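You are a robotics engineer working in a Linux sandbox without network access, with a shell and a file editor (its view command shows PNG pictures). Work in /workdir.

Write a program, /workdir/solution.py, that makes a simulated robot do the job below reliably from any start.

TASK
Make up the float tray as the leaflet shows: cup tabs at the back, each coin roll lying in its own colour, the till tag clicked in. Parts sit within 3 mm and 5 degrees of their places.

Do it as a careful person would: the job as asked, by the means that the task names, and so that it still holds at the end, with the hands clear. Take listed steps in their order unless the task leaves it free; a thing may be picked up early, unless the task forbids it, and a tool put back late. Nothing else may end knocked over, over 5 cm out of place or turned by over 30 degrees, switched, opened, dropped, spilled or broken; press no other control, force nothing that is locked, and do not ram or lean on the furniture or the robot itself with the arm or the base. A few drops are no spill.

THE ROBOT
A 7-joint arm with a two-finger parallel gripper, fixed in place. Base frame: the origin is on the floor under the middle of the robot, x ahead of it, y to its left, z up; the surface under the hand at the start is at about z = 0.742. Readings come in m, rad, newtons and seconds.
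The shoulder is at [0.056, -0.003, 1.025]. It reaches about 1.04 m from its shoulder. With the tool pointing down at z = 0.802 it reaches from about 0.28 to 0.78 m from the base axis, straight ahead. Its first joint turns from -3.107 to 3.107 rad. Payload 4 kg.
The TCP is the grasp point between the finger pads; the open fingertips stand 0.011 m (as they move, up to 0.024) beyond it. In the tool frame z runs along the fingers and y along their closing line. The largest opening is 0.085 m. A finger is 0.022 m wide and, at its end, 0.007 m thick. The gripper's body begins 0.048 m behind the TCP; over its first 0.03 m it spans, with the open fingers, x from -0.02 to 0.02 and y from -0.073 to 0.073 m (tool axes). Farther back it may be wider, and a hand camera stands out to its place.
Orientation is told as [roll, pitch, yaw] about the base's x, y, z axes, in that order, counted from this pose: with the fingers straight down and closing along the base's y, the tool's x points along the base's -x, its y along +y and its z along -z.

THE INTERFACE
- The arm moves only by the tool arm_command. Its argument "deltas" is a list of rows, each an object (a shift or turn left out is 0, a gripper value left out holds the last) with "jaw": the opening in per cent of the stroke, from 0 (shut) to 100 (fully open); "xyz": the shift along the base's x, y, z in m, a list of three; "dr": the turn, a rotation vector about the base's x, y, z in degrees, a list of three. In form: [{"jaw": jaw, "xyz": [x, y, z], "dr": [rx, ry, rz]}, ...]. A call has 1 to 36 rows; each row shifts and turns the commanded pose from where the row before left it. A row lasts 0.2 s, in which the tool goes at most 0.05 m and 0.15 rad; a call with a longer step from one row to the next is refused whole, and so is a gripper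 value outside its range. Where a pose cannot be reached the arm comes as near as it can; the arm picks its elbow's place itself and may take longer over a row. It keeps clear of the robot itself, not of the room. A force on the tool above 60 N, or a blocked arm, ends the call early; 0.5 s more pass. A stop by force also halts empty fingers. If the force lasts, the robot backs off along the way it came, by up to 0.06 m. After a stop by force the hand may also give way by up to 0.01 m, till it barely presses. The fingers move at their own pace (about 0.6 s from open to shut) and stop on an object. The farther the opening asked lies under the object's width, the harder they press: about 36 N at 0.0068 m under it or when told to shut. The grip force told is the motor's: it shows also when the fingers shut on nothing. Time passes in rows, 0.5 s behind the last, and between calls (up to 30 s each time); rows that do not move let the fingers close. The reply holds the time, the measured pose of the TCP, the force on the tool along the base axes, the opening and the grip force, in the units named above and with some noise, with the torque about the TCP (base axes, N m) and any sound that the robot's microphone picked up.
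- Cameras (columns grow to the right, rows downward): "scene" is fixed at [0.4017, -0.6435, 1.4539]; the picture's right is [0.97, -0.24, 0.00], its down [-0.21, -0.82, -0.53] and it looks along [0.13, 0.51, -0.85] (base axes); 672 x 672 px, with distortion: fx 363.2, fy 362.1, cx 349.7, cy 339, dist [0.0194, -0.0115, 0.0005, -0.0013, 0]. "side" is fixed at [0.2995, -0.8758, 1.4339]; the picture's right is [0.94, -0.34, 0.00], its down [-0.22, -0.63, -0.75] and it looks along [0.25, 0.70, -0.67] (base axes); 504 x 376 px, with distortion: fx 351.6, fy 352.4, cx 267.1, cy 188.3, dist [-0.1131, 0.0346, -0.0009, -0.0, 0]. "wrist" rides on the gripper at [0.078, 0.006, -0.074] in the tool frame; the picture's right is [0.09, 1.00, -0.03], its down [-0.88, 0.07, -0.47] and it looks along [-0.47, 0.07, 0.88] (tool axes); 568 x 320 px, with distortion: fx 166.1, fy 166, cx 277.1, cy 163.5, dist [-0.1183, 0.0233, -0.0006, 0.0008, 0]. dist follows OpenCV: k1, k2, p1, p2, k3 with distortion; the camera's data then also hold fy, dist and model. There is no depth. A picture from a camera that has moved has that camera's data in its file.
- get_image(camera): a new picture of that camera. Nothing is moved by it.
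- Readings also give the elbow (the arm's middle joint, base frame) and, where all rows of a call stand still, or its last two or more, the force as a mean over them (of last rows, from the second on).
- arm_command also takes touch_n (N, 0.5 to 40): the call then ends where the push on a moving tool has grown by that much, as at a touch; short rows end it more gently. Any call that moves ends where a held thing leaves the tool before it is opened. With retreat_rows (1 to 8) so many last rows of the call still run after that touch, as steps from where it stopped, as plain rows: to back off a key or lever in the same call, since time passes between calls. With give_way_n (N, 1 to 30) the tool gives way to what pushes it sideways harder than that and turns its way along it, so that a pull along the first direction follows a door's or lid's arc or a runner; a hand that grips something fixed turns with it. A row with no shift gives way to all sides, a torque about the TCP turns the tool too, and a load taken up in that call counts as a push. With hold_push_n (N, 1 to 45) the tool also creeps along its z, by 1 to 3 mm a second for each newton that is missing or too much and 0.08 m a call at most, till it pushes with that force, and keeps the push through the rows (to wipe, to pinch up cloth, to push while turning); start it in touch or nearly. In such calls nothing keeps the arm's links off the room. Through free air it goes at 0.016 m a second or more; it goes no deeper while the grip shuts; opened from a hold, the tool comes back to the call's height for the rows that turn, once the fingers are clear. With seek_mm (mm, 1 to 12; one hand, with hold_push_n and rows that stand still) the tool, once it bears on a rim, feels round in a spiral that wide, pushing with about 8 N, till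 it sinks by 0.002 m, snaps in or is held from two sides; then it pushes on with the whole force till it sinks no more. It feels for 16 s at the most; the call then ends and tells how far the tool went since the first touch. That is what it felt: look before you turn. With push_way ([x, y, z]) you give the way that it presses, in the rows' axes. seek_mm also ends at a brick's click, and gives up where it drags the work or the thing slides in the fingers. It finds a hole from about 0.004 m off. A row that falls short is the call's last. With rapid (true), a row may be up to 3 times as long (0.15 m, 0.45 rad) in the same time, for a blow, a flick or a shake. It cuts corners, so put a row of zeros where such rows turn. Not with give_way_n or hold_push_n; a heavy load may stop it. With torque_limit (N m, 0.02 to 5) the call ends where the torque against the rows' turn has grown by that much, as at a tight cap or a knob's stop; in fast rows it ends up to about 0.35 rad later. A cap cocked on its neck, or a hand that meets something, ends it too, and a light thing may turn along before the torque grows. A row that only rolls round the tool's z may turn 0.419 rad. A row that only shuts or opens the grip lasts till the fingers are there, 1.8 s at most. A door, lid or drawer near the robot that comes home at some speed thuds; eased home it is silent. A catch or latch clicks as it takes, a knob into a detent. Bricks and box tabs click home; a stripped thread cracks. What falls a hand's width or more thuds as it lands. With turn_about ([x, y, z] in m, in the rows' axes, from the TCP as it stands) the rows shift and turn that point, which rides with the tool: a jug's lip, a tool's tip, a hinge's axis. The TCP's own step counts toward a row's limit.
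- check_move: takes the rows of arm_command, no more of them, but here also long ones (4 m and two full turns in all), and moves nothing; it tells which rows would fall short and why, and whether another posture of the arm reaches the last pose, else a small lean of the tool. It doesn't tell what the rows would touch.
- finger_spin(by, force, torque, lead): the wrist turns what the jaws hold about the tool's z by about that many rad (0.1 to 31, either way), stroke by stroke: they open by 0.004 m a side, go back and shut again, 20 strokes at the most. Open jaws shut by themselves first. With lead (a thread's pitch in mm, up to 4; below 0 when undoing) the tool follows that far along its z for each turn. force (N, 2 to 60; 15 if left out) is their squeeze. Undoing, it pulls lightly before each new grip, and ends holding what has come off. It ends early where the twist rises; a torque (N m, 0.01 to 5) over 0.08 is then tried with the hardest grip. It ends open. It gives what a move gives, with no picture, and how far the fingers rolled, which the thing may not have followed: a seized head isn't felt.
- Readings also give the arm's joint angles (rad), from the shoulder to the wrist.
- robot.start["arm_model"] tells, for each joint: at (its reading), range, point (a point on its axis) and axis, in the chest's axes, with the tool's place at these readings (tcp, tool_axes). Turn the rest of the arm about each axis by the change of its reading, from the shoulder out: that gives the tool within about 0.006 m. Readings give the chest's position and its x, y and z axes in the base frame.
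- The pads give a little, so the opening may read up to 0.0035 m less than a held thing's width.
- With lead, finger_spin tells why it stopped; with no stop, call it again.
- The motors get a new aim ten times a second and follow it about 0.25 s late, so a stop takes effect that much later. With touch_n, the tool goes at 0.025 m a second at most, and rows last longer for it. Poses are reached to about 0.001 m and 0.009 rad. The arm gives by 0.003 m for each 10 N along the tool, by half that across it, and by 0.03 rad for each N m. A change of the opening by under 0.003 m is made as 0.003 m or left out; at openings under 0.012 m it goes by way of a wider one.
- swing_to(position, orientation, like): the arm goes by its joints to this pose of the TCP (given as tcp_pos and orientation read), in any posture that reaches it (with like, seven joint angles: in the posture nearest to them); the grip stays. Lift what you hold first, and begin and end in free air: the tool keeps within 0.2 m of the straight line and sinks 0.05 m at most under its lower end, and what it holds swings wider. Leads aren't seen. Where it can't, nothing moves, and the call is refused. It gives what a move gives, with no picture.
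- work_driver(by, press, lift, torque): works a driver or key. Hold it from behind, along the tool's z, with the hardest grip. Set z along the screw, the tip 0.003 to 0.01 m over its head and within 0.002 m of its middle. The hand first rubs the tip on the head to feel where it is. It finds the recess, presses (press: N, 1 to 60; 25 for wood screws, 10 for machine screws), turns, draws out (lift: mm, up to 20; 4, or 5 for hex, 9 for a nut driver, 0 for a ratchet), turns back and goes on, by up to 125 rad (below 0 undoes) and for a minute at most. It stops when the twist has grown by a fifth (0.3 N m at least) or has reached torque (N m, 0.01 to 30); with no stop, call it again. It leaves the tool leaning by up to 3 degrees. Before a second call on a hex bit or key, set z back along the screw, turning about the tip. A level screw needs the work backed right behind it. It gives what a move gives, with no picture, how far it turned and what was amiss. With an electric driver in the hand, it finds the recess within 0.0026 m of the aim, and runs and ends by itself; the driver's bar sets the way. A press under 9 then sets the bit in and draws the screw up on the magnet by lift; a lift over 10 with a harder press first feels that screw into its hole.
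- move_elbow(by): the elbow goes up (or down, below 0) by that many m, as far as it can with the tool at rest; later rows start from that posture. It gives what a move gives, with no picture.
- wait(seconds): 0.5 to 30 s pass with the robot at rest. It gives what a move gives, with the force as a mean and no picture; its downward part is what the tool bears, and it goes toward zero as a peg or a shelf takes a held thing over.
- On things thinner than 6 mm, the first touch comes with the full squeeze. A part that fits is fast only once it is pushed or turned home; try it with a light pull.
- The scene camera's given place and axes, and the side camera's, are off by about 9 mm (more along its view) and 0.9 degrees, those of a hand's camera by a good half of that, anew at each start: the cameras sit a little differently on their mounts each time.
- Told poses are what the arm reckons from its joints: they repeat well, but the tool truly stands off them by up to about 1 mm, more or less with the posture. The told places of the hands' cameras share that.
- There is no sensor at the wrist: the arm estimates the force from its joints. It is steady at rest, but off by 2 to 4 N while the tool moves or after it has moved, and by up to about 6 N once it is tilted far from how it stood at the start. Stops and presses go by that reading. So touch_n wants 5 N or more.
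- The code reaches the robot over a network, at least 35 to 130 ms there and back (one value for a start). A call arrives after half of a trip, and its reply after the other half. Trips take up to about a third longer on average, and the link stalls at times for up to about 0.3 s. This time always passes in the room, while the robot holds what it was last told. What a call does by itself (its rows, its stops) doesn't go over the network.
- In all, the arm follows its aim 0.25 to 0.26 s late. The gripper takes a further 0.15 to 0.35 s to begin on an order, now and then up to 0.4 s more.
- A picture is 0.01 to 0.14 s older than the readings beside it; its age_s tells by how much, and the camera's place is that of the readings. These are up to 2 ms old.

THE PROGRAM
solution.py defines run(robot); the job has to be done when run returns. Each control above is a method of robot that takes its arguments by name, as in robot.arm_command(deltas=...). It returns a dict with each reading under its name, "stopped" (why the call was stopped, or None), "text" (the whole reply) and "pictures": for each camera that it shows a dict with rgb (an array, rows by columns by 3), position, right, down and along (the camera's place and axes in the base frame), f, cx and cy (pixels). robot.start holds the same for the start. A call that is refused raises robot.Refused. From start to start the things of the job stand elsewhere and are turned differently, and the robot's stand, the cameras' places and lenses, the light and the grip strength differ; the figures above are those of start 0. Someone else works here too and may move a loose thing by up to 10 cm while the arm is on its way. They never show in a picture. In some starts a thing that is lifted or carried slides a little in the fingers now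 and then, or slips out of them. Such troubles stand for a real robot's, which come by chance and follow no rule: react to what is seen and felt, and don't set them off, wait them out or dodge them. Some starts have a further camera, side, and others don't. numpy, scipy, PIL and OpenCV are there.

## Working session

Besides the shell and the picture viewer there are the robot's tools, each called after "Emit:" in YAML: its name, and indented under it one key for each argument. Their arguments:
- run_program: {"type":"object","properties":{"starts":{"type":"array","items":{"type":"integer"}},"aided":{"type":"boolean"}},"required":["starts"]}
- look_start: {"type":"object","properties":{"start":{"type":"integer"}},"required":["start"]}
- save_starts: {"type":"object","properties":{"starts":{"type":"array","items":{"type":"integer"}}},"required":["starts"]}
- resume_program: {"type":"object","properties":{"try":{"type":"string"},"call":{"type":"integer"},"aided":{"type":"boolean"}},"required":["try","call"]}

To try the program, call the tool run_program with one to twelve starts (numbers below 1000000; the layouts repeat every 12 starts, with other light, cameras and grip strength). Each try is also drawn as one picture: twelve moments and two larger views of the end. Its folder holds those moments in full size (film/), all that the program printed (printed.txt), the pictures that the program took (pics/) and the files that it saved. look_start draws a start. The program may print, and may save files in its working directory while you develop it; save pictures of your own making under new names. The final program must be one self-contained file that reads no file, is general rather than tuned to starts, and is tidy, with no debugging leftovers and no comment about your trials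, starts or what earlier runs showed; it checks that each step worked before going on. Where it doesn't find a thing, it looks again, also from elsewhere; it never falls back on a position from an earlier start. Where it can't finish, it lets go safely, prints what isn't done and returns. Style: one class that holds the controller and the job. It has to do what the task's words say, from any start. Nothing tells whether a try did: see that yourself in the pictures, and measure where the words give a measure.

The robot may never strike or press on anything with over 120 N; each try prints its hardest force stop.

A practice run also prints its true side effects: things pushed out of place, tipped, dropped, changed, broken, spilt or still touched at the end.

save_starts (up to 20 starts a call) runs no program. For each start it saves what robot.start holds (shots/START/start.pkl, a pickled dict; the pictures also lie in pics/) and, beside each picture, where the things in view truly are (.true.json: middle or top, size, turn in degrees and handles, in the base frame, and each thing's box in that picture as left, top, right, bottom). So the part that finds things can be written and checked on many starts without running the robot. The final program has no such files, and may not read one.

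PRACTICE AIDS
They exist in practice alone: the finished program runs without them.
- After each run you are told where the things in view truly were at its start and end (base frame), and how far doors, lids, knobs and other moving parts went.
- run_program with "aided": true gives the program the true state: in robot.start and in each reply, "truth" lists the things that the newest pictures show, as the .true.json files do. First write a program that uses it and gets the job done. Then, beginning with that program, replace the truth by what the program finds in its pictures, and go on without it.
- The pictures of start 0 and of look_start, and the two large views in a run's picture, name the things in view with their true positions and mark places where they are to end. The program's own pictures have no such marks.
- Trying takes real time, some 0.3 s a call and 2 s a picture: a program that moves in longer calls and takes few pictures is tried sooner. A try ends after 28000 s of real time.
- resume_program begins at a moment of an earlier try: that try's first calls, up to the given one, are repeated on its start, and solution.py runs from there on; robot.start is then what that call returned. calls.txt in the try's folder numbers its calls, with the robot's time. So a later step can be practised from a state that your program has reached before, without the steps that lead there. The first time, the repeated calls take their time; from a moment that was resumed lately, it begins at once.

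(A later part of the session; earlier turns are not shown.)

```bash
cd /workdir && sed -n 330,720p main.py
```

```text
def sample(image, pixels, mode=cv2.INTER_LINEAR):
    grid = np.clip(pixels, -9, 9000).astype(np.float32)
    values = cv2.remap(np.asarray(image, np.float32), grid.reshape(len(grid), -1, 2), None, mode)
    return values.reshape(grid.shape[:-1])


def coloured(view, colour):
    if colour == "black":
        return (view.val < 0.5) & (view.sat * view.val < 0.12)
    if colour == "label":
        return grow(~grow((abs(view.hue - 160) > 28) | (view.sat < 0.13 * view.val + 0.04) | (view.val < 0.25), 1), 3)
    if colour in TINTS:
        return (np.linalg.norm(view.tint - np.float32(TINTS[colour]), axis=2) < 0.055) & (view.val > 0.42)
    low, high, saturation = COLOURS[colour]
    return ((view.hue - low) % 360 < high - low) & (view.sat > saturation) & (view.sat * view.val > 0.08)


def resembles(view, colours):
    """Where any of these colours shows, with print and seams filled in."""
    return ~grow(~grow(np.any([coloured(view, colour) for colour in colours], 0), 2), 2)


def purity(view, colour):
    """How much of this colour each pixel has; it falls off steeply at the edge of such a thing."""
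    off = np.radians(view.hue - np.mean(COLOURS[colour][:2]))
    return (view.sat * view.val * np.maximum(np.cos(off) - 1.2 * abs(np.sin(off)), -0.3)).astype(np.float32)


def bare(view):
    return (view.val > 0.5) & (view.sat < 0.22)


def grow(mask, pixels):
    return cv2.dilate(mask.astype(np.uint8), np.ones((2 * pixels + 1,) * 2, np.uint8)) > 0


def outline(lens, solids, to_camera, step=2.5):
    """Points along the outline of a group of convex solids, their pixels and the outward normals there."""
    pieces, hulls = [], []
    for number, solid in enumerate(solids):
        seen = apply(to_camera, solid)
        ring = cv2.convexHull(flatten(seen).astype(np.float32), returnPoints=False)[:, 0]
        hulls.append(flatten(seen)[ring])
        way = seen / np.linalg.norm(seen, axis=1, keepdims=True)
        for i, j in zip(ring, np.roll(ring, -1)):
            count = max(1, int(np.linalg.norm(way[i] - way[j]) * lens.f[0] / step))
            along = solid[j] - solid[i]
            pieces.append((solid[i] + (np.arange(count)[:, None] + 0.5) / count * along,
                           np.tile(along, (count, 1)), np.full(count, number)))
    points, along, owner = (np.concatenate(each) for each in zip(*pieces))
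    flat = flatten(apply(to_camera, points))
    keep = np.ones(len(points), bool)
    for number, hull in enumerate(hulls):
        side = np.roll(hull, -1, 0) - hull
        side /= np.linalg.norm(side, axis=1, keepdims=True) + 1e-12
        arm = flat[:, None] - hull
        inside = (side[:, 0] * arm[..., 1] - side[:, 1] * arm[..., 0]).min(1) > -1 / lens.f[0]
        keep &= ~inside | (owner == number)
    pixels = project(lens, apply(to_camera, points))
    tangent = project(lens, apply(to_camera, points + 1e-3 * along)) - pixels
    tangent /= np.linalg.norm(tangent, axis=1, keepdims=True) + 1e-12
    return points[keep], pixels[keep], (tangent[:, ::-1] * [1, -1])[keep]


def find_edges(sight, to_camera, reach):
    """Where the contrast falls most steeply within reach of each unhidden outline point."""
    view = sight.view
    points, pixels, normals = outline(view.lens, sight.solids, to_camera)
    clear = view.clear & ~getattr(sight, "hidden", np.False_)
    shown = sample(clear, pixels) > 0.99 if len(pixels) else np.zeros(0, bool)
    if hasattr(view, "depth") and len(pixels):
        shown &= apply(to_camera, points)[:, 2] < sample(view.depth, pixels, cv2.INTER_NEAREST) + 0.006
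    points, pixels, normals = points[shown], pixels[shown], normals[shown]
    if not len(points):
        return points, pixels, normals, 0
    steps = np.arange(-reach - 1, reach + 1.01, 0.5)
    lines = pixels[:, None] + steps[:, None] * normals[:, None]
    aside = (normals[:, ::-1] * [-1, 1])[:, None]
    profile = sum(sample(sight.contrast, lines + k * aside, cv2.INTER_CUBIC) for k in (-1, 0, 1)) / 3
    fall = cv2.GaussianBlur(profile[:, :-2] - profile[:, 2:], (5, 1), 1.0)
    best = (fall[:, 1:-1] * np.exp(-0.4 * (steps[2:-2] / reach) ** 2)).argmax(1) + 1
    before, peak, after = (fall[np.arange(len(best)), best + k] for k in (-1, 0, 1))
    offset = steps[best + 1] + 0.25 * np.clip((before - after) / np.minimum(before - 2 * peak + after, -1e-9), -2, 2)
    found = pixels + offset[:, None] * normals
    good = (peak >= np.maximum(before, after)) & (peak > max(0.018, 0.25 * np.percentile(peak, 75)))
    good &= sample(clear, found) > 0.99
    if sight.ground is not None:
        good &= sample(sight.ground, found + 3 * normals) > 0.5
    return points[good], found[good], normals[good], len(points)


def align(sights, spread, reaches):
    """Fits outlines to pictures.

    Each sight's place(x) maps its solids into its camera; spread is how far each x may be expected to go.
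    Returns x, the share of the unhidden outline that lies on an edge, and the number of such points.
    """
    spread = np.array(spread, float)
    count = len(spread)
    state = np.zeros(count + len(sights))
    hits = shown = 0
    for reach in reaches:
        edges = [find_edges(sight, sight.place(state[:count] * spread), reach) for sight in sights]
        shown = sum(edge[3] for edge in edges)

        def misses(x):
            return np.concatenate([((project(sight.view.lens, apply(sight.place(x * spread), points)) - found)
                                    * normals).sum(1) for sight, (points, found, normals, _) in zip(sights, edges)])

        miss = misses(state[:count])
        if len(miss) < 6:
            return state[:count] * spread, 0.0, 0
        slopes = np.array([(misses(state[:count] + 1e-3 * unit) - miss) * 1e3 for unit in np.eye(count)]).T
        # blur moves the edges of each sight in or out by a fraction of a pixel
        blur = 0.25 * np.repeat(np.eye(len(sights)), [len(edge[0]) for edge in edges], 0)
        miss, slopes = miss + blur @ state[count:], np.hstack([slopes, blur])
        step = np.zeros(len(state))
        for k in range(10):
            weight = 1 / (1 + ((miss + slopes @ step) / max(0.5, reach / (1 + k))) ** 2)
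            step = -np.linalg.solve(slopes.T @ (slopes * weight[:, None]) + np.eye(len(state)),
                                    slopes.T @ (weight * miss) + state)
        state += step
        hits = int((abs(miss + slopes @ step) < 1.0).sum())
    return state[:count] * spread, hits / max(shown, 1), hits


def from_above(view, image, z, area, cell):
    """The image as it would lie on the level z, with zeros where it is hidden."""
    x, y = np.meshgrid(np.arange(area[0], area[1], cell), np.arange(area[2], area[3], cell), indexing="ij")
    points = apply(inverse(view.camera), np.stack([x, y, np.full_like(x, z)], -1))
    return sample(image * view.clear, project(view.lens, points))


def match(layers, area, cell, angles):
    """The best place and heading for a pattern.

    Each layer is a map and its patches (x0, x1, y0, y1, weight); a patch counts by the map's mean over it.
    """
    half = int(max(np.hypot(max(-p[0], p[1]), max(-p[2], p[3])) for _, patches in layers for p in patches) / cell) + 1
    x, y = np.mgrid[-half:half + 1, -half:half + 1] * cell
    best = (-np.inf, None)
    for angle in angles:
        u, v = x * np.cos(angle) + y * np.sin(angle), y * np.cos(angle) - x * np.sin(angle)
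        score = 0
        for chart, patches in layers:
            kernel = 0
            for x0, x1, y0, y1, weight in patches:
                cover = np.clip(np.minimum(np.minimum(u - x0, x1 - u), np.minimum(v - y0, y1 - v)) / cell + 0.5, 0, 1)
                kernel = kernel + weight * cover / cover.sum()
            score = score + cv2.filter2D(chart, -1, kernel.astype(np.float32), borderType=cv2.BORDER_CONSTANT)
        i, j = np.unravel_index(score.argmax(), score.shape)
        if score[i, j] > best[0]:
            best = (float(score[i, j]), shift(area[0] + i * cell, area[2] + j * cell) @ turn(z=angle))
    return best


def island(length, width, gap, rim):
    """Patches for a rectangle that stands out from what is round it."""
    a, b = length / 2, width / 2
    return [(-a, a, -b, b, 1.0), (a + gap, a + gap + rim, -b, b, -0.2), (-a - gap - rim, -a - gap, -b, b, -0.2),
            (-a, a, b + gap, b + gap + rim, -0.2), (-a, a, -b - gap - rim, -b - gap, -0.2)]


def around(pose, radius):
    return pose[0, 3] - radius, pose[0, 3] + radius, pose[1, 3] - radius, pose[1, 3] + radius


class FloatTrayJob:
    """The controller and the job."""

    class Slipped(Exception):
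        """The held part has left the fingers."""

    def __init__(self, robot):
        self.robot = robot
        self.reply = robot.start
        self.tool = tool_pose(robot.start)
        self.aim = self.tool.copy()
        picture = robot.start["pictures"]["wrist"]
        self.lens = make_lens(picture)
        self.told_mount = inverse(self.tool) @ camera_pose(picture)
        self.mount_error = np.eye(4)
        self.hand_masks = {}
        self.table = TABLE_ABOUT
        self.table_colour = None
        self.unit = MM
        self.tray = None
        self.overview = []
        self.sidesteps = cycle((0, 0.04, -0.04))
        self.parts = kit()
        self.table_edge = None
        self.clicked = False
        self.carrying = None
        self.slips = 0

    # ------------------------------------------------------------ moving

    def note(self, reply):
        """Takes in a move's readings; tells whether the tool got where it was sent."""
        self.reply, self.tool = reply, tool_pose(reply)
        self.clicked |= any(sound in reply["text"] for sound in ("snap", "click"))
        off = inverse(self.aim) @ self.tool
        arrived = not reply["stopped"] and np.linalg.norm(off[:3, 3]) < 0.004 and np.linalg.norm(rotvec(off)) < 0.03
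        if not arrived:
            self.aim = self.tool.copy()
        if self.carrying:
            self.carrying.pose = self.tool @ self.carrying.held
            if not self.holds(self.carrying):
                self.carrying = None
                self.slips += 1
                raise self.Slipped
        return arrived

    def go(self, goal, step=0.045, opening=None, **guards):
        """Moves the tool to a pose; tells whether it arrived."""
        def rows_along(poses):
            return [{"xyz": (b[:3, 3] - a[:3, 3]).tolist(), "dr": np.degrees(rotvec(b @ inverse(a))).tolist()}
                    for a, b in zip(poses, poses[1:])]

        count = 10 * max(max(np.linalg.norm(row["xyz"]) / step, np.linalg.norm(row["dr"]) / 7.8)
                         for row in rows_along(path(self.aim, goal, np.linspace(0, 1, 11))))
        paces = np.ones(max(1, int(np.ceil(count))))
        if step > 0.02:
            paces = np.concatenate([[0.4], paces, [0.4, 0.1, 0.0]])
        poses = [self.aim] + path(self.aim, goal, np.cumsum(paces) / paces.sum())
        rows = rows_along(poses)
        if opening is not None:
            rows[0]["jaw"] = float(np.clip(opening / WIDE_OPEN * 100, 0, 100))
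        for first in range(0, len(rows), 36):
            self.aim = poses[min(first + 36, len(rows))]
            if not self.note(self.robot.arm_command(deltas=rows[first:first + 36], **guards)):
                return False
        return True

    def settle(self, goal):
        """Goes to a nearby pose in free air and takes up what the arm has strayed from its aim."""
        arrived = self.go(goal, step=0.025)
        off = inverse(goal) @ self.tool
        if arrived and (np.linalg.norm(off[:3, 3]) > 0.0009 or np.linalg.norm(rotvec(off)) > 0.008):
            self.aim = self.tool.copy()
            arrived = self.go(goal, step=0.025)
        return arrived

    def free_level(self, poses):
        """The height of the TCP at which the hand and its load pass over all that stands on the table."""
        part, level = self.carrying, self.table + 0.118
        things = self.surroundings(part) + blocks(shift(z=self.table), [slab(4, 4, -1, 0.056)])
        for pose in poses:
            while level < self.table + 0.3:
                tool = at_height(pose, level)
                load = blocks(tool @ part.held, [part.corners], self.unit) if part else []
                if gap(hand(tool, self.reply["gripper_width"]) + load, things) > 0.012:
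                    break
                level += 0.004
        return level

    def travel(self, goal, opening=None, stay_high=False):
        """Rises to a free height, crosses short of the leaflet's stand, and comes down on the goal."""
        if np.linalg.norm(split_tool(goal) - split_tool(self.aim)) < 0.04:
            return self.go(goal, opening=opening)
        stops = [self.aim, goal]
        if abs(bearing(goal) - bearing(self.aim)) > 0.12:
            stops[1:1] = [pulled_in(pose, 0, 0.57) for pose in stops if distance(pose, shift(*SHOULDER)) > 0.64]
        level = self.free_level([pose for a, b in zip(stops, stops[1:]) for pose in path(a, b, np.linspace(0, 1, 12))])
        stops = [lean_to_reach(at_height(pose, max(level, pose[2, 3]))) for pose in stops]
        if self.aim[2, 3] < level - 0.003 and not self.go(stops[0]):
            return False
        self.keep_elbow_up()
        if not all(self.go(pose, opening=opening) for pose in stops[1:]):
            return False
        return stay_high or goal[2, 3] >= level or self.go(goal, step=0.005, touch_n=15)

    def jaws(self, opening):
        self.note(self.robot.arm_command(deltas=[{"jaw": float(np.clip(opening / WIDE_OPEN * 100, 0, 100))}]))

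    def keep_elbow_up(self):
        if abs(self.reply["joint angles"][2]) > 0.7 and self.tool[2, 2] < -0.9:
            with suppress(self.robot.Refused):
                self.note(self.robot.move_elbow(by=0.3))

    def take_posture(self):
        """Brings the elbow up and the camera to the far side, where the wrist can turn either way."""
        position = [0.48, 0.0, self.table + 0.28]
        with suppress(self.robot.Refused):
            self.note(self.robot.swing_to(position=position, orientation=[0, 0, np.pi], like=[0, 0.3, 0, 1.6, 0, 1.25, 0]))
        self.go(shift(*position) @ turn(z=np.pi) @ DOWN)

    # ------------------------------------------------------------ looking

    def hand_mask(self):
        opening = round(self.reply["gripper_width"] / 2, 3) * 2
        if opening not in self.hand_masks:
            mount = self.told_mount @ self.mount_error
            rays = self.lens.rays @ mount[:3, :3].T.astype(np.float32)
            self.hand_masks[opening] = np.any([entry(mount[:3, 3], rays, np.concatenate([piece - 0.0022, piece + 0.0022]))
                                               < np.inf for piece in gripper(opening) + [slab(0.04, 0.15, -0.2, -0.048)]], 0)
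        return self.hand_masks[opening]

    def look(self):
        """A picture from the hand, with its colours balanced on the table top."""
        picture = self.robot.get_image(camera="wrist")["pictures"]["wrist"]
        told = camera_pose(picture)
        view = Record(lens=self.lens, told=told, camera=told @ self.mount_error,
                      tool=told @ inverse(self.told_mount), clear=self.lens.sharp & ~self.hand_mask())
        rgb = picture["rgb"].astype(np.float32) + 0.5
        spots = np.stack([from_above(view, layer, self.table, (0.28, 0.74, -0.6, 0.5), 0.006).ravel()
                          for layer in (*cv2.split(rgb), np.ones(rgb.shape[:2]))], 1)
        spots = spots[spots[:, 3] > 0.999, :3]
        if self.table_colour is None:
            self.table_colour = np.median(spots[spots[:, 1] >= np.percentile(spots[:, 1], 40)], 0)
        ratio = spots / self.table_colour
        spots = spots[(np.ptp(ratio, axis=1) < 0.14 * ratio[:, 1]) & (ratio[:, 1] > 0.7)]
        colour = np.median(spots, 0) if len(spots) > 150 else self.table_colour
        view.rgb = (rgb / colour * TABLE_TINT).astype(np.float32)
        view.hue, view.sat, view.val = cv2.split(cv2.cvtColor(view.rgb, cv2.COLOR_RGB2HSV))
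        soft = cv2.GaussianBlur(view.rgb, (0, 0), 0.7)
        view.tint = (soft[..., ::2] - soft[..., 1:2]) / soft.mean(2, keepdims=True)
        return view

    def look_down(self, x, y, height, yaw=0.0, lean=0.3):
        """Looks from this height over a spot, the camera standing out from the hand towards yaw."""
        poses = []
        for angle in sorted(lean + np.arange(-14, 12) * 0.05, key=lambda angle: abs(angle - lean)):
            pose = turn(z=yaw + np.pi) @ turn(y=angle) @ DOWN
            pose = shift(*([x, y, self.table + height] - (pose @ self.told_mount @ self.mount_error)[:3, 3])) @ pose
            poses.append(at_height(pose, max(pose[2, 3], self.table + 0.118)))
        easy = (pose for pose in poses if within_reach(pose) and wrist_bend(pose) > 0.25)
        self.travel(next(easy, pulled_in(poses[0], 0.40, 0.75)), None if self.carrying else WIDE_OPEN, stay_high=True)
        return self.look()

    def sight(self, view, solids, contrast, pose, ground=None, pivot=np.eye(4), hidden=np.False_):
        """Solids to be fitted in a view; the fit moves them about the pivot, which is given in their own frame."""
        before, after = inverse(view.camera) @ pose @ pivot, inverse(pivot) @ zoom(self.unit)
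        return Record(view=view, solids=solids, contrast=contrast, ground=ground, hidden=hidden,
                      place=lambda x: before @ nudge(x) @ after)

    def silhouette(self, view, solids, pose):
        mask = np.zeros(view.val.shape, np.uint8)
        for solid in solids:
            pixels = outline(view.lens, [solid], inverse(view.camera) @ pose @ zoom(self.unit))[1]
            cv2.fillPoly(mask, [np.round(np.clip(pixels, -3000, 3000)).astype(np.int32)], 1)
        return mask > 0

    def scan(self, view, layers, area, cell, angles):
        """Matches layers of (image, nominal height, nominal patches) in the view as seen from above."""
        charts = [(from_above(view, image, self.table + height * self.unit, area, cell),
                   [(*np.multiply(patch[:4], self.unit), patch[4]) for patch in patches])
                  for image, height, patches in layers]
        score, pose = match(charts, area, cell, angles)
        return score, at_height(pose, self.table)

    # ------------------------------------------------------------ the tray

    def spot_tray(self, view):
        """The tray's pose and scale from one wide view, or None."""
        dark, shape = (view.val < 0.65) & (view.sat * view.val < 0.12), island(167, 303, 14, 20)
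        _, rough = self.scan(view, [(dark, 32, shape), (dark | ~bare(view), 32, shape)],
                             WORK_AREA, 0.005, np.radians(np.arange(-90, 90, 3)))
        fits = []
        for pose in (rough @ shift(y=y) @ turn(z=side) for y in np.arange(-2, 3) * 0.016 for side in (0, np.pi)):
            sight = Record(view=view, solids=TRAY, contrast=-view.val ** 2, ground=bare(view),
                           place=lambda x, pose=pose: inverse(view.camera) @ pose @ nudge(x) @ zoom(self.unit * (1 + x[6])))
            x, share, _ = align([sight], [0.02, 0.02, 1e-4, 1e-4, 1e-4, 0.1, 0.1], [9, 6, 4, 2, 2])
            fits.append((share, pose @ nudge(x), self.unit * (1 + x[6])))
        share, pose, unit = max(fits, key=lambda fit: fit[0])
        return (pose, unit) if share > 0.4 else None

    def calibrate(self, spot):
        """Looks for the tray from a spot; measures on it the kit's scale, the table's height and the camera's seat."""
        found = self.spot_tray(self.look_down(*spot, lean=0.35))
        if found is None:
            return False
        self.tray, self.unit = found
        views = []
        for x, y, height, yaw, lean in [(0, 0, 0.30, 0, 0.45), (0, 0.10, 0.27, 1.5, 0.1), (0.03, 0.10, 0.21, 1.0, 0.2),
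                                        (0.11, 0.04, 0.22, 0, -0.1), (0.03, -0.01, 0.21, -1.0, 0.2),
                                        (0, -0.05, 0.27, -1.6, 0.1)]:
            x, y, _ = apply(self.tray, [x, y, 0])
            views.append(self.look_down(x, y, height, np.sin(heading(self.tray)) + yaw, lean))
        sights = []
        for view in views:
            def place(x, view=view):
                return inverse(view.told @ nudge(x[7:])) @ self.tray @ nudge(x) @ zoom(self.unit * (1 + x[6]))
            sights.append(Record(view=view, solids=TRAY, contrast=-view.val ** 2, ground=bare(view), place=place))
        spread = [0.02, 0.02, 0.02, 1e-5, 1e-5, 0.05, 0.08] + [0.005] * 3 + [0.01] * 3
        rough, rim_share, _ = align(sights, spread, [14, 10, 6, 4, 3])
        for sight in sights:
            sight.place = lambda x, place=sight.place: place(x + rough)
        sights += [Record(view=sight.view, solids=LABELS, contrast=np.minimum(sight.view.val, 0.75) ** 2,
```

```bash
cd /workdir && sed -n 720,1130p main.py
```

```text
        sights += [Record(view=sight.view, solids=LABELS, contrast=np.minimum(sight.view.val, 0.75) ** 2,
                          ground=coloured(sight.view, "black"), place=sight.place) for sight in sights]
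        x, share, _ = align(sights, spread, [2, 2, 2])
        if rim_share < 0.55 or share < 0.4:
            return False
        x += rough
        self.tray, self.unit, self.mount_error = self.tray @ nudge(x), self.unit * (1 + x[6]), nudge(x[7:])
        self.table, self.hand_masks = self.tray[2, 3], {}
        return True

    def tray_shift(self, view):
        """How far this view shows the tray from where it was last seen, or None if it is not near there."""
        hidden = np.False_
        for part in self.parts:
            if part.done or part is self.carrying:
                pose = self.goal_of(part) if part.done else view.tool @ part.held
                hidden = hidden | grow(self.silhouette(view, part.solids, pose), 1)
        sight = self.sight(view, TRAY, -view.val ** 2, self.tray, (view.val > 0.36) & (view.sat < 0.25), hidden=hidden)
        x, share, hits = align([sight], [0.001, 0.001, 1e-4, 1e-5, 1e-5, 0.008], [5, 3, 2])
        return x if share > 0.3 and hits > 12 else None

    def follow_tray(self, view):
        """Corrects the tray's pose by a view from above; tells whether it is still about where it was."""
        x = self.tray_shift(view)
        if x is not None:
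            trust = 1.0 if np.hypot(*x[:2]) + 0.1 * abs(x[5]) > 0.002 else 0.3
            self.move_tray(self.tray @ nudge(trust * x))
        return x is not None

    def move_tray(self, pose):
        change = at_height(pose, self.table) @ inverse(self.tray)
        self.tray = change @ self.tray
        for part in self.parts:
            if part.done:
                part.pose = change @ part.pose

    def refind_tray(self):
        """Looks for the tray afresh, in case it has been moved."""
        wide = (self.spot_tray(self.look_down(*spot)) for spot in [(*self.tray[:2, 3], 0.34)] + SURVEY)
        pose, _ = next(filter(None, wide), (self.tray, None))
        pose = pose @ turn(z=np.pi * (pose[:2, 0] @ self.tray[:2, 0] < 0))
        if distance(pose, self.tray) + 0.1 * abs(heading(inverse(pose) @ self.tray)) > 0.003:
            views = [self.look_down(*apply(pose, [0.02, y, 0])[:2], 0.25, heading(pose)) for y in (0.1, -0.1)]
            fits = []
            for guess in (self.tray, pose):
                sights = [self.sight(view, TRAY, -view.val ** 2, guess, bare(view)) for view in views]
                x, share, _ = align(sights, [0.004, 0.004, 1e-5, 1e-5, 1e-5, 0.03], [5, 3, 2, 2])
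                fits.append((share, guess @ nudge(x)))
            self.move_tray(max(fits, key=lambda fit: fit[0])[1])

    def goal_of(self, part):
        """The part's place in the tray; a roll's lies midway between the middles of its cell and its cup."""
        return self.tray @ shift(*np.multiply(part.goal, self.unit)) @ shift(*self.cup_offset(part) / 2)

    def cup_offset(self, part):
        """How far the cup in which this part belongs sits from the middle of its cell."""
        cups = [cup for cup in self.parts if cup.kind == "cup" and cup.colour == part.colour and cup.done]
        return self.misfit(cups[0])[0][:2] if cups and part.kind == "roll" else np.zeros(2)

    # ------------------------------------------------------------ finding parts

    def pattern(self, part, view):
        """What the part looks like from above as it comes, as layers for scan."""
        length, width, height = part.size
        top, wood = part.seat + height, coloured(view, "wood")
        if part.kind == "divider":
            flanks = [(-45, 45, 4, 14, 0.25), (-45, 45, -14, -4, 0.25), (47, 60, -14, 14, -0.3), (-60, -47, -14, 14, -0.3)]
            ridge = cv2.morphologyEx(view.rgb[..., 2], cv2.MORPH_TOPHAT, np.ones((15, 15), np.uint8)) > 0.18
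            ridge &= self.silhouette(view, [slab(260, 36, height, height + 1)], part.pose)
            line = [(-42, 42, -1.5, 1.5, 1.0), (-42, 42, 4, 8, -0.5), (-42, 42, -8, -4, -0.5)]
            return [(wood, 26, flanks), (ridge, top, line)]
        mask = coloured(view, part.colour or "wood")
        for other in self.parts:
            if other is not part and other.pose is not None:
                mask &= ~self.silhouette(view, [slab(*(other.size[:2] + 6), 0, other.size[2])], other.pose)
            if part.kind == "tag" and other.kind in ("roll", "bundle", "divider") and other.home is not None:
                mask &= ~self.silhouette(view, [other.stand * 1.1], at_height(other.home, self.table))
        if part.kind == "tag":
            holder = [(7, 22, -30, 30, 0.5), (-22, -7, -30, 30, 0.5)]
            beside = [(*patch[:4], -0.5) for patch in island(44, 60, 8, 14)[1:]]
            return [(mask, 22, holder), (wood, 22, beside), (wood, top, [(-4, 4, -18, 18, -0.3)])]
        if part.kind == "bundle":
            ends = [(16, length / 2, -7, 7, 0.5), (-length / 2, -16, -7, 7, 0.5), (-12, 12, -7, 7, -0.4)]
            return [(mask, top, ends + island(length, width, 2, 8)[1:])]
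        if part.kind == "cup":
            return [(mask & (view.sat > 0.35), 30, island(length, width, 3, 10))]
        return [(mask, top - height / 2, island(length, width, 2, 8))]

    def spot(self, part):
        """The likeliest pose of the part on which two views of the overview agree, as they do not on the leaflet."""
        best = (0.35 if part.plate else 0.25, None)
        solids = [np.maximum(solid, [-np.inf, -np.inf, part.plate * (part.size[2] - 8)]) for solid in part.solids]
        solids, looks = (solids, part.looks) if part.colour else ([part.stand - [0, 0, part.seat]], ("wood",))
        for view in self.overview:
            score, pose = self.scan(view, self.pattern(part, view), WORK_AREA, 0.003, np.radians(np.arange(-90, 90, 6)))
            pose = pose @ shift(z=part.seat * self.unit)
            areas = [self.silhouette(each, solids, pose) & each.clear for each in self.overview]
            shares = [resembles(each, looks)[area].mean() for each, area in zip(self.overview, areas) if area.sum() > 30]
            score *= min(1.0, 0.5 + sorted(shares)[-2]) if len(shares) > 1 else 0.8
            if score > best[0]:
                best = (score, self.refine(part, [view], pose, (3, 2))[0] if part.kind == "bundle" else pose)
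        self.debug = best[0]
        return best[1]

    def slot_dividers(self):
        """Expects the dividers that are still in the rack in the slots between the bundles."""
        bundles = [part.pose for part in self.parts if part.kind == "bundle" and not part.loose and part.pose is not None]
        if not bundles:
            return
        middle = np.median([pose[:3, 3] for pose in bundles], 0)
        slots = []
        for pose in sorted((pose @ shift(y=k * 35 * self.unit) for pose in bundles for k in (1, -1)),
                           key=lambda pose: abs(apply(inverse(pose), middle)[1])):
            if all(abs((inverse(other) @ pose)[1, 3]) > 0.02 for other in slots + bundles):
                slots.append(pose @ shift(x=apply(inverse(pose), middle)[0]))
        slots = sorted(slots[:len(SLOTS)], key=lambda pose: distance(pose, self.tray))
        for part, pose in zip(self.parts, slots):
            if not part.loose:
                part.pose = pose

    def take_stock(self):
        """Notes from the overview where the parts are that have not been handled."""
        waiting = [part for part in self.parts if not part.loose]
        for part in waiting:
            part.pose = None
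        for part in sorted(waiting, key=lambda part: part.kind != "cup"):
            if part.kind != "divider":
                part.pose = self.spot(part)
        self.slot_dividers()
        for part in waiting:
            part.home = part.pose if part.home is None else part.home

    def survey(self):
        """Looks over the whole table, each time from other places than the time before."""
        aside = next(self.sidesteps)
        self.overview = [self.look_down(x, y + aside, height, lean=0.35) for x, y, height in SURVEY]
        self.take_stock()

    def part_sight(self, part, view, pose, pivot=np.eye(4)):
        if part.kind == "roll" and np.linalg.norm((pose - self.goal_of(part))[:3, 3]) < 0.035:
            pale = view.rgb.min(2)
            crest = self.silhouette(view, [slab(30, 8, part.size[2] - 1, part.size[2])], pose)
            return self.sight(view, part.solids, np.minimum(pale / np.percentile(pale[crest], 30), 1), pose, pivot=pivot)
        if part.colour:
            return self.sight(view, part.solids, purity(view, part.colour), pose, pivot=pivot)
        x, _, z = (inverse(pose) @ view.camera)[:3, 3]
        if part.kind == "tag" and abs(x) > 0.2 * z:
            label = box(4, 4.01, -16.5, 16.5, 19, 45) * [np.sign(x), 1, 1]
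            return self.sight(view, [label], -np.sqrt(view.rgb[..., 0]), pose, pivot=pivot)
        top = [slab(*part.size[:2], part.size[2] - 0.5, part.size[2])]
        return self.sight(view, top, view.rgb[..., 2], pose, ~bare(view), pivot, ~grow(~bare(view), 6))

    def between_bands(self, part, view, pose):
        """A roll's pose, moved along its axis to where its two white bands show, and how plainly they do."""
        slides = np.arange(-14, 14.1, 0.2)
        spots = np.array([[[slide + end * 0.38 * part.size[0] + beside, y, part.size[2] - 0.3]
                           for end in (-1, 1) for beside in (-3, 0, 3) for y in (-3, 0, 3)] for slide in slides])
        pixels = project(view.lens, apply(inverse(view.camera) @ pose @ zoom(self.unit), spots))
        ridges = sample(view.rgb.min(2), pixels, cv2.INTER_CUBIC).reshape(-1, 2, 3, 3).mean(3) @ [-0.5, 1, -0.5]
        plain = np.sqrt(np.maximum(ridges, 0)).mean(1) ** 2
        return pose @ shift(x=slides[plain.argmax()] * self.unit), plain.max()

    def refine(self, part, views, pose, reaches=(6, 4, 2, 2)):
        """Fits an upright part to the views: its pose and the share of its outline that was found."""
        spread = [0.001 if part.kind == "divider" else 0.006, 0.006, 0.0005, 1e-5, 1e-5, 0.1]
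        x, share, hits = align([self.part_sight(part, view, pose) for view in views], spread, reaches)
        return pose @ nudge(x), share if hits > 9 else 0.0

    def inspect(self, part):
        """Looks closely where the part should stand as it came; tells whether it does, and notes its pose."""
        hint = part.pose
        if hint is None:
            return False
        for _ in range(3):
            yaw = (heading(hint) - bearing(hint) + np.pi / 2) % np.pi - np.pi / 2 + bearing(hint)
            view = self.look_down(*hint[:2, 3], 0.20, yaw)
            area = around(hint, {"bundle": 0.14, "cup": 0.11}.get(part.kind, 0.07))
            score, pose = self.scan(view, self.pattern(part, view), area, 0.0015,
                                    np.radians(np.arange(-90, 90, 2 if part.kind == "divider" else 4)))
            self.debug = score
            if score < (0.7 if part.kind == "divider" else 0.3) or distance(pose, part.pose) > 0.05:
                return False
            off, hint = inverse(pose) @ hint, pose
            if abs(off[1, 3]) < (0.006 if part.plate else 0.015) and abs(off[0, 3]) < 0.015:
                break
        ways = [pose] if part.two_way else [pose, pose @ turn(z=np.pi)]
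        pose, share = max((self.refine(part, [view], way @ shift(z=part.seat * self.unit)) for way in ways),
                          key=lambda fit: fit[1])
        if share < 0.35:
            return False
        part.pose, part.views = pose, [view]
        if part.kind == "cup":
            return self.find_tab(part)
        beside = self.silhouette(view, [part.stand], hint) & ~self.silhouette(view, part.solids, pose)
        self.debug = [score, coloured(view, "wood")[beside].mean()]
        if coloured(view, "wood")[beside].mean() < 0.25:
            return False
        part.home = pose
        return True

    def find_tab(self, part):
        """Looks along a cup, so that a tab at its far end stands out beyond its body."""
        ways = sorted([part.pose, part.pose @ turn(z=np.pi)], key=lambda way: -np.cos(heading(way) - bearing(way)))
        for way, other, lean in ((*ways, 0.55), (*ways[::-1], 0.0)):
            view = self.look_down(*apply(way, [-0.05, 0, 0])[:2], 0.20, heading(ways[0]), lean)
            mask = coloured(view, part.colour)
            body = grow(self.silhouette(view, part.solids[:1], way), 1)
            tab = self.silhouette(view, part.solids[1:], way)
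            beyond = self.silhouette(view, [part.solids[1] + [0, 0, 14]], way) & ~grow(tab, 1)
            shares = [(mask & area & ~body).sum() / max(1, (area & ~body).sum()) for area in (tab, beyond)]
            self.debug = shares
            if (tab & ~body & view.clear).any() and (shares[0] < 0.35 or shares[0] - shares[1] > 0.4):
                part.views.append(view)
                part.pose, share = self.refine(part, part.views, other if shares[0] < 0.35 else way)
                return share > 0.45
        return False

    def find(self, part):
        """Notes where the part is now, looking farther and farther afield; tells whether it was found."""
        if not part.loose:
            if self.inspect(part):
                return True
            self.survey()
            if self.inspect(part):
                return True
            part.loose = True
        doubtful = [(0.0, None)]
        if part.pose is not None and self.locate(part, part.pose, doubtful):
            return True
        self.survey()
        hints = [self.spot(part) if part.colour else None, self.goal_of(part), part.home]
        if part.pose is not None:
            hints += [shift(x, y) @ part.pose for x, y in ((-0.15, 0), (0, 0.2), (0, -0.2))]
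        if any(self.locate(part, hint, doubtful) for hint in hints if hint is not None):
            return True
        pose = max(doubtful, key=lambda guess: guess[0])[1]
        part.pose = part.pose if pose is None else pose
        return pose is not None

    # ------------------------------------------------------------ finding a part that lies in any way

    def surroundings(self, part):
        """All that is known to stand on the table but this part."""
        if self.tray is None:
            return []
        things = blocks(self.tray, TRAY_WALLS, self.unit, ("black",))
        for colour, label in zip(CELLS, LABELS):
            things += blocks(self.tray, [label], self.unit, (colour, "white"))
        for other in self.parts:
            if other.stand is not None and other.home is not None:
                things += blocks(at_height(other.home, self.table), [other.stand], self.unit, ("wood",))
            if other is not part and other.pose is not None:
                things += blocks(other.pose, other.walls, self.unit, other.looks + ("white",) * (other.kind != "cup"))
        return things

    def weigh(self, part, view, things):
        """Notes in the view how far off the known things are, and which pixels speak for the part or against it."""
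        rays = self.lens.rays
        view.depth = (self.table - view.camera[2, 3]) / np.minimum(rays @ view.camera[2, :3], -0.01)
        kinds = [("table",)] + list({thing.looks for thing in things})
        owner = np.zeros(view.depth.shape, int)
        for thing in things:
            corners = box(*np.outer(thing.half, [-1, 1]).ravel())
            camera = inverse(thing.pose) @ view.camera
            flat = flatten(apply(inverse(camera), corners))
            window = np.nonzero(cv2.inRange(rays, (*flat.min(0), 1), (*flat.max(0), 1)))
            depth = entry(camera[:3, 3], rays[window] @ camera[:3, :3].T, corners)
            owner[window] = np.where(depth < view.depth[window], kinds.index(thing.looks), owner[window])
            view.depth[window] = np.minimum(depth, view.depth[window])
        matches = [grow(owner == k, 2) & resembles(view, looks) for k, looks in enumerate(kinds)]
        explained = grow(~grow(~matches[0], 2), 2) | np.any(matches[1:], 0)
        view.own = resembles(view, part.looks)
        view.votes = np.where(view.own, np.where(explained, 0.0, 1.0), -1.0) * view.clear
        # patches too large for the part, such as the leaflet, say nothing
        patches, _ = ndimage.label(ndimage.binary_fill_holes(view.votes > 0))
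        spots = rays * view.depth[..., None]
        for number, window in enumerate(ndimage.find_objects(patches), 1):
            patch = patches[window] == number
            if np.ptp(spots[window][patch], axis=0).max() > 1.2 * part.size.max() * self.unit + 0.04:
                view.votes[window][patch] = -0.1

    def votes_at(self, views, points):
        """The mean vote of the views that have a free sight of each point; a point hidden from all counts against."""
        total, count = -0.15, 0.5
        for view in views:
            seen = apply(inverse(view.camera), points)
            pixels = project(self.lens, seen)
            free = (seen[..., 2] < sample(view.depth, pixels, cv2.INTER_NEAREST) + 0.003) * sample(view.clear, pixels)
            total, count = total + free * sample(np.minimum(view.votes, 1.6 * view.votes), pixels), count + free
        return total / count

    def propose(self, part, views, middle):
        """Poses that put the part where the votes are for it, climbed to from many random beginnings."""
        random, cell = np.random.default_rng(0), 0.003
        origin = np.array([middle[0] - 0.2, middle[1] - 0.2, self.table - 1.5 * cell])
        votes = self.votes_at(views, origin + cell * np.moveaxis(np.indices((134, 134, 46), np.float32), 0, -1))
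        weight = ndimage.uniform_filter(np.maximum(votes, 0), 5).clip(0).ravel().astype(float) ** 0.7 + 1e-12
        centre = np.array([0, 0, part.size[2] / 2]) * self.unit
        inner = np.concatenate([random.dirichlet(np.full(len(solid), 1 / len(solid)), count) @ solid
                                for solid, count in zip(part.solids, (100, 25))]) * self.unit - centre
        faces = np.tile(np.concatenate([np.eye(3), -np.eye(3)]), (10, 1))
        outer = np.where(faces, faces * (part.size / 2 * self.unit + 0.007), inner[:60])
        points = np.concatenate([inner, outer])

        def merit(places, turns):
            spots = (points @ turns.as_matrix().transpose(0, 2, 1) + places[:, None] - origin) / cell
            values = ndimage.map_coordinates(votes, np.moveaxis(spots, -1, 0), order=1, cval=-1.5)
            sideways = 1.02 - abs(turns.as_matrix()[:, 2] @ faces.T)
            return values[:, :len(inner)].mean(1) - np.average(np.maximum(values[:, len(inner):], 0), 1, sideways)

        def climb(turns, level=None):
            cells = np.unravel_index(random.choice(votes.size, len(turns), p=weight / weight.sum()), votes.shape)
            places = origin + cell * np.stack(cells, 1)
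            places[:, 2] = level or places[:, 2]
            merits = merit(places, turns)
            for lap, stride in enumerate(np.geomspace(0.012, 0.001, 80 if level else 160)):
                if lap % 40 == 20:
                    keep = np.argsort(-merits)[:int(0.45 * len(merits))]
                    places, turns, merits = places[keep], turns[keep], merits[keep]
                steps = stride * random.normal(size=(len(merits), 6)) * (random.random((len(merits), 6)) < 0.45)
                moves, spins = turns.apply(steps[:, :3]), turns.apply(30 * steps[:, 3:])
                if level:
                    moves, spins = moves * [1, 1, 0], spins * [0, 0, 1]
                tried = places + moves, Rotation.from_rotvec(spins) * turns
                gained = merit(*tried)
                better = gained > merits
                places[better], merits[better] = tried[0][better], gained[better]
                turns = Rotation.from_quat(np.where(better[:, None], tried[1].as_quat(), turns.as_quat()))
            return [nudge([*places[k], *turns[k].as_rotvec()]) for k in np.argsort(-merits)]

        lying, leaning = [], []
        for face in FACES[:3 if part.two_way else 6]:
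            rest = self.at_rest(part, face) @ shift(*centre)
            spins = Rotation.from_rotvec(np.outer(random.uniform(-np.pi, np.pi, 250), [0, 0, 1]))
            lying.append(climb(spins * Rotation.from_matrix(rest[:3, :3]), rest[2, 3])[0])
        for pose in climb(Rotation.from_quat(random.normal(size=(1600, 4)))):
            if all(distance(pose, other) > 0.015 or abs(np.diag(inverse(other) @ pose)).min() < 0.95 for other in leaning):
                leaning.append(pose)
        flips = [np.eye(4)] + [turn(*axis) for axis in np.pi * np.eye(3)] * (not part.two_way)
        return [pose @ flip @ shift(*-centre) for pose in lying + leaning[:8 // len(flips) + 1] for flip in flips]

    def agreement(self, part, views, pose):
        """How well the pose covers the votes for the part, and nothing else."""
        inside = area = beside = rim = 0
        for view in views:
            camera = zoom(1 / self.unit) @ inverse(pose) @ view.camera
            shape = self.silhouette(view, part.solids, pose) & view.clear
            depth = entry(camera[:3, 3], self.lens.rays[shape] @ camera[:3, :3].T, part.corners)
            halo = grow(shape, 4) & ~grow(shape, 1)
            inside, area = inside + view.votes[shape][depth < view.depth[shape] + 0.003].sum(), area + shape.sum()
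            beside, rim = beside + (view.votes[halo] > 0).sum(), rim + halo.sum()
        return inside / max(area, 1) - beside / max(rim, 1)

    def at_rest(self, part, pose):
        """The pose, tipped over to lie on the table on its nearest face."""
        middle = shift(z=part.size[2] / 2 * self.unit)
        up = pose[2, :3]
        face = np.sign(up) * (abs(up) == abs(up).max())
        if part.kind == "cup":
            face = face + [0.24 * (face[2] < 0), 0, 0.08 * (face[2] == 0)]
        tipped = pose @ middle @ turn(*Rotation.align_vectors([up], [face])[0].as_rotvec()) @ inverse(middle)
        return shift(z=self.table - apply(tipped, part.corners * self.unit)[:, 2].min()) @ tipped

    def polish(self, part, views, pose, free):
        """Fits the part's outline to the views; unless it is free, it keeps its height and tilt."""
        pivot = inverse(pose) @ shift(*apply(pose, [0, 0, part.size[2] / 2 * self.unit]))
        sights = [self.sight(view, part.solids, cv2.GaussianBlur(np.float32(view.own), (0, 0), 0.8), pose, pivot=pivot)
                  for view in views]
        slack = 1.0 if free else 1e-3
        x, _, _ = align(sights, [0.003, 0.003, 0.003 * slack, 0.08 * slack, 0.08 * slack, 0.08], [5, 3, 2])
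        return pose @ pivot @ nudge(x) @ inverse(pivot)

    def right_way_up(self, part, views, pose):
        """Of the poses with the same outline, the one that suits the print, or else the most upright one."""
        pivot = shift(z=part.size[2] / 2 * self.unit)
        spins = {"roll": [np.arctan2(-pose[2, 1], pose[2, 2])], "cup": [0]}.get(part.kind, [0, np.pi])
        ways = [pose @ pivot @ turn(x=spin) @ inverse(pivot) for spin in spins]

        def printed(way):
            total = 0
            for view in views:
                x, y, _ = np.sign((inverse(way) @ view.camera)[:3, 3])
                patch = box(4 * x, 4.1 * x, -16, 16, 29, 45) if part.kind == "tag" else box(18 * y, 60 * y, 7 * y, 7.1 * y, 5, 60)
                total += (self.silhouette(view, [patch], way) & coloured(view, part.colour or "label")).sum()
            return total

        return max(ways, key=printed if part.kind in ("bundle", "tag") else lambda way: way[2, 2])

    def recognise(self, part, views, hint):
        """The part's likeliest pose in these views, and its score. What leans on nothing has to lie on the table."""
        things = self.surroundings(part)
        for view in views:
            self.weigh(part, view, things)
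        kin = [each for each in self.parts if each.looks == part.looks and each.kind == part.kind]
        seats = [self.goal_of(each) for each in kin if not each.done] + [each.home for each in kin if each.loose]
        seats = [pose for pose in seats if pose is not None and distance(pose, hint) < 0.17]
        if seats and not part.colour:
            pose, share = max((self.refine(part, views, seat, (3, 2)) for seat in seats), key=lambda fit: fit[1])
            self.debug = [share]
            if share > (0.3 if part.plate else 0.5):
                return pose, share
        guesses = [(pose, False) for pose in seats]
        for pose in [hint] + self.propose(part, views, hint[:2, 3]):
            pose = self.right_way_up(part, views, pose)
            guesses.append((self.at_rest(part, pose), False))
            if gap(blocks(pose, [part.corners], self.unit), things) < 0.008:
                guesses.append((pose, True))
        poses = [self.polish(part, views, pose, free) for pose, free in guesses]
        scores = [self.agreement(part, views, pose) - 0.06 * free - 2 * max(0, distance(pose, hint) - 0.08)
                  for pose, (_, free) in zip(poses, guesses)]
        self.debug = np.round(scores, 2).tolist()
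```

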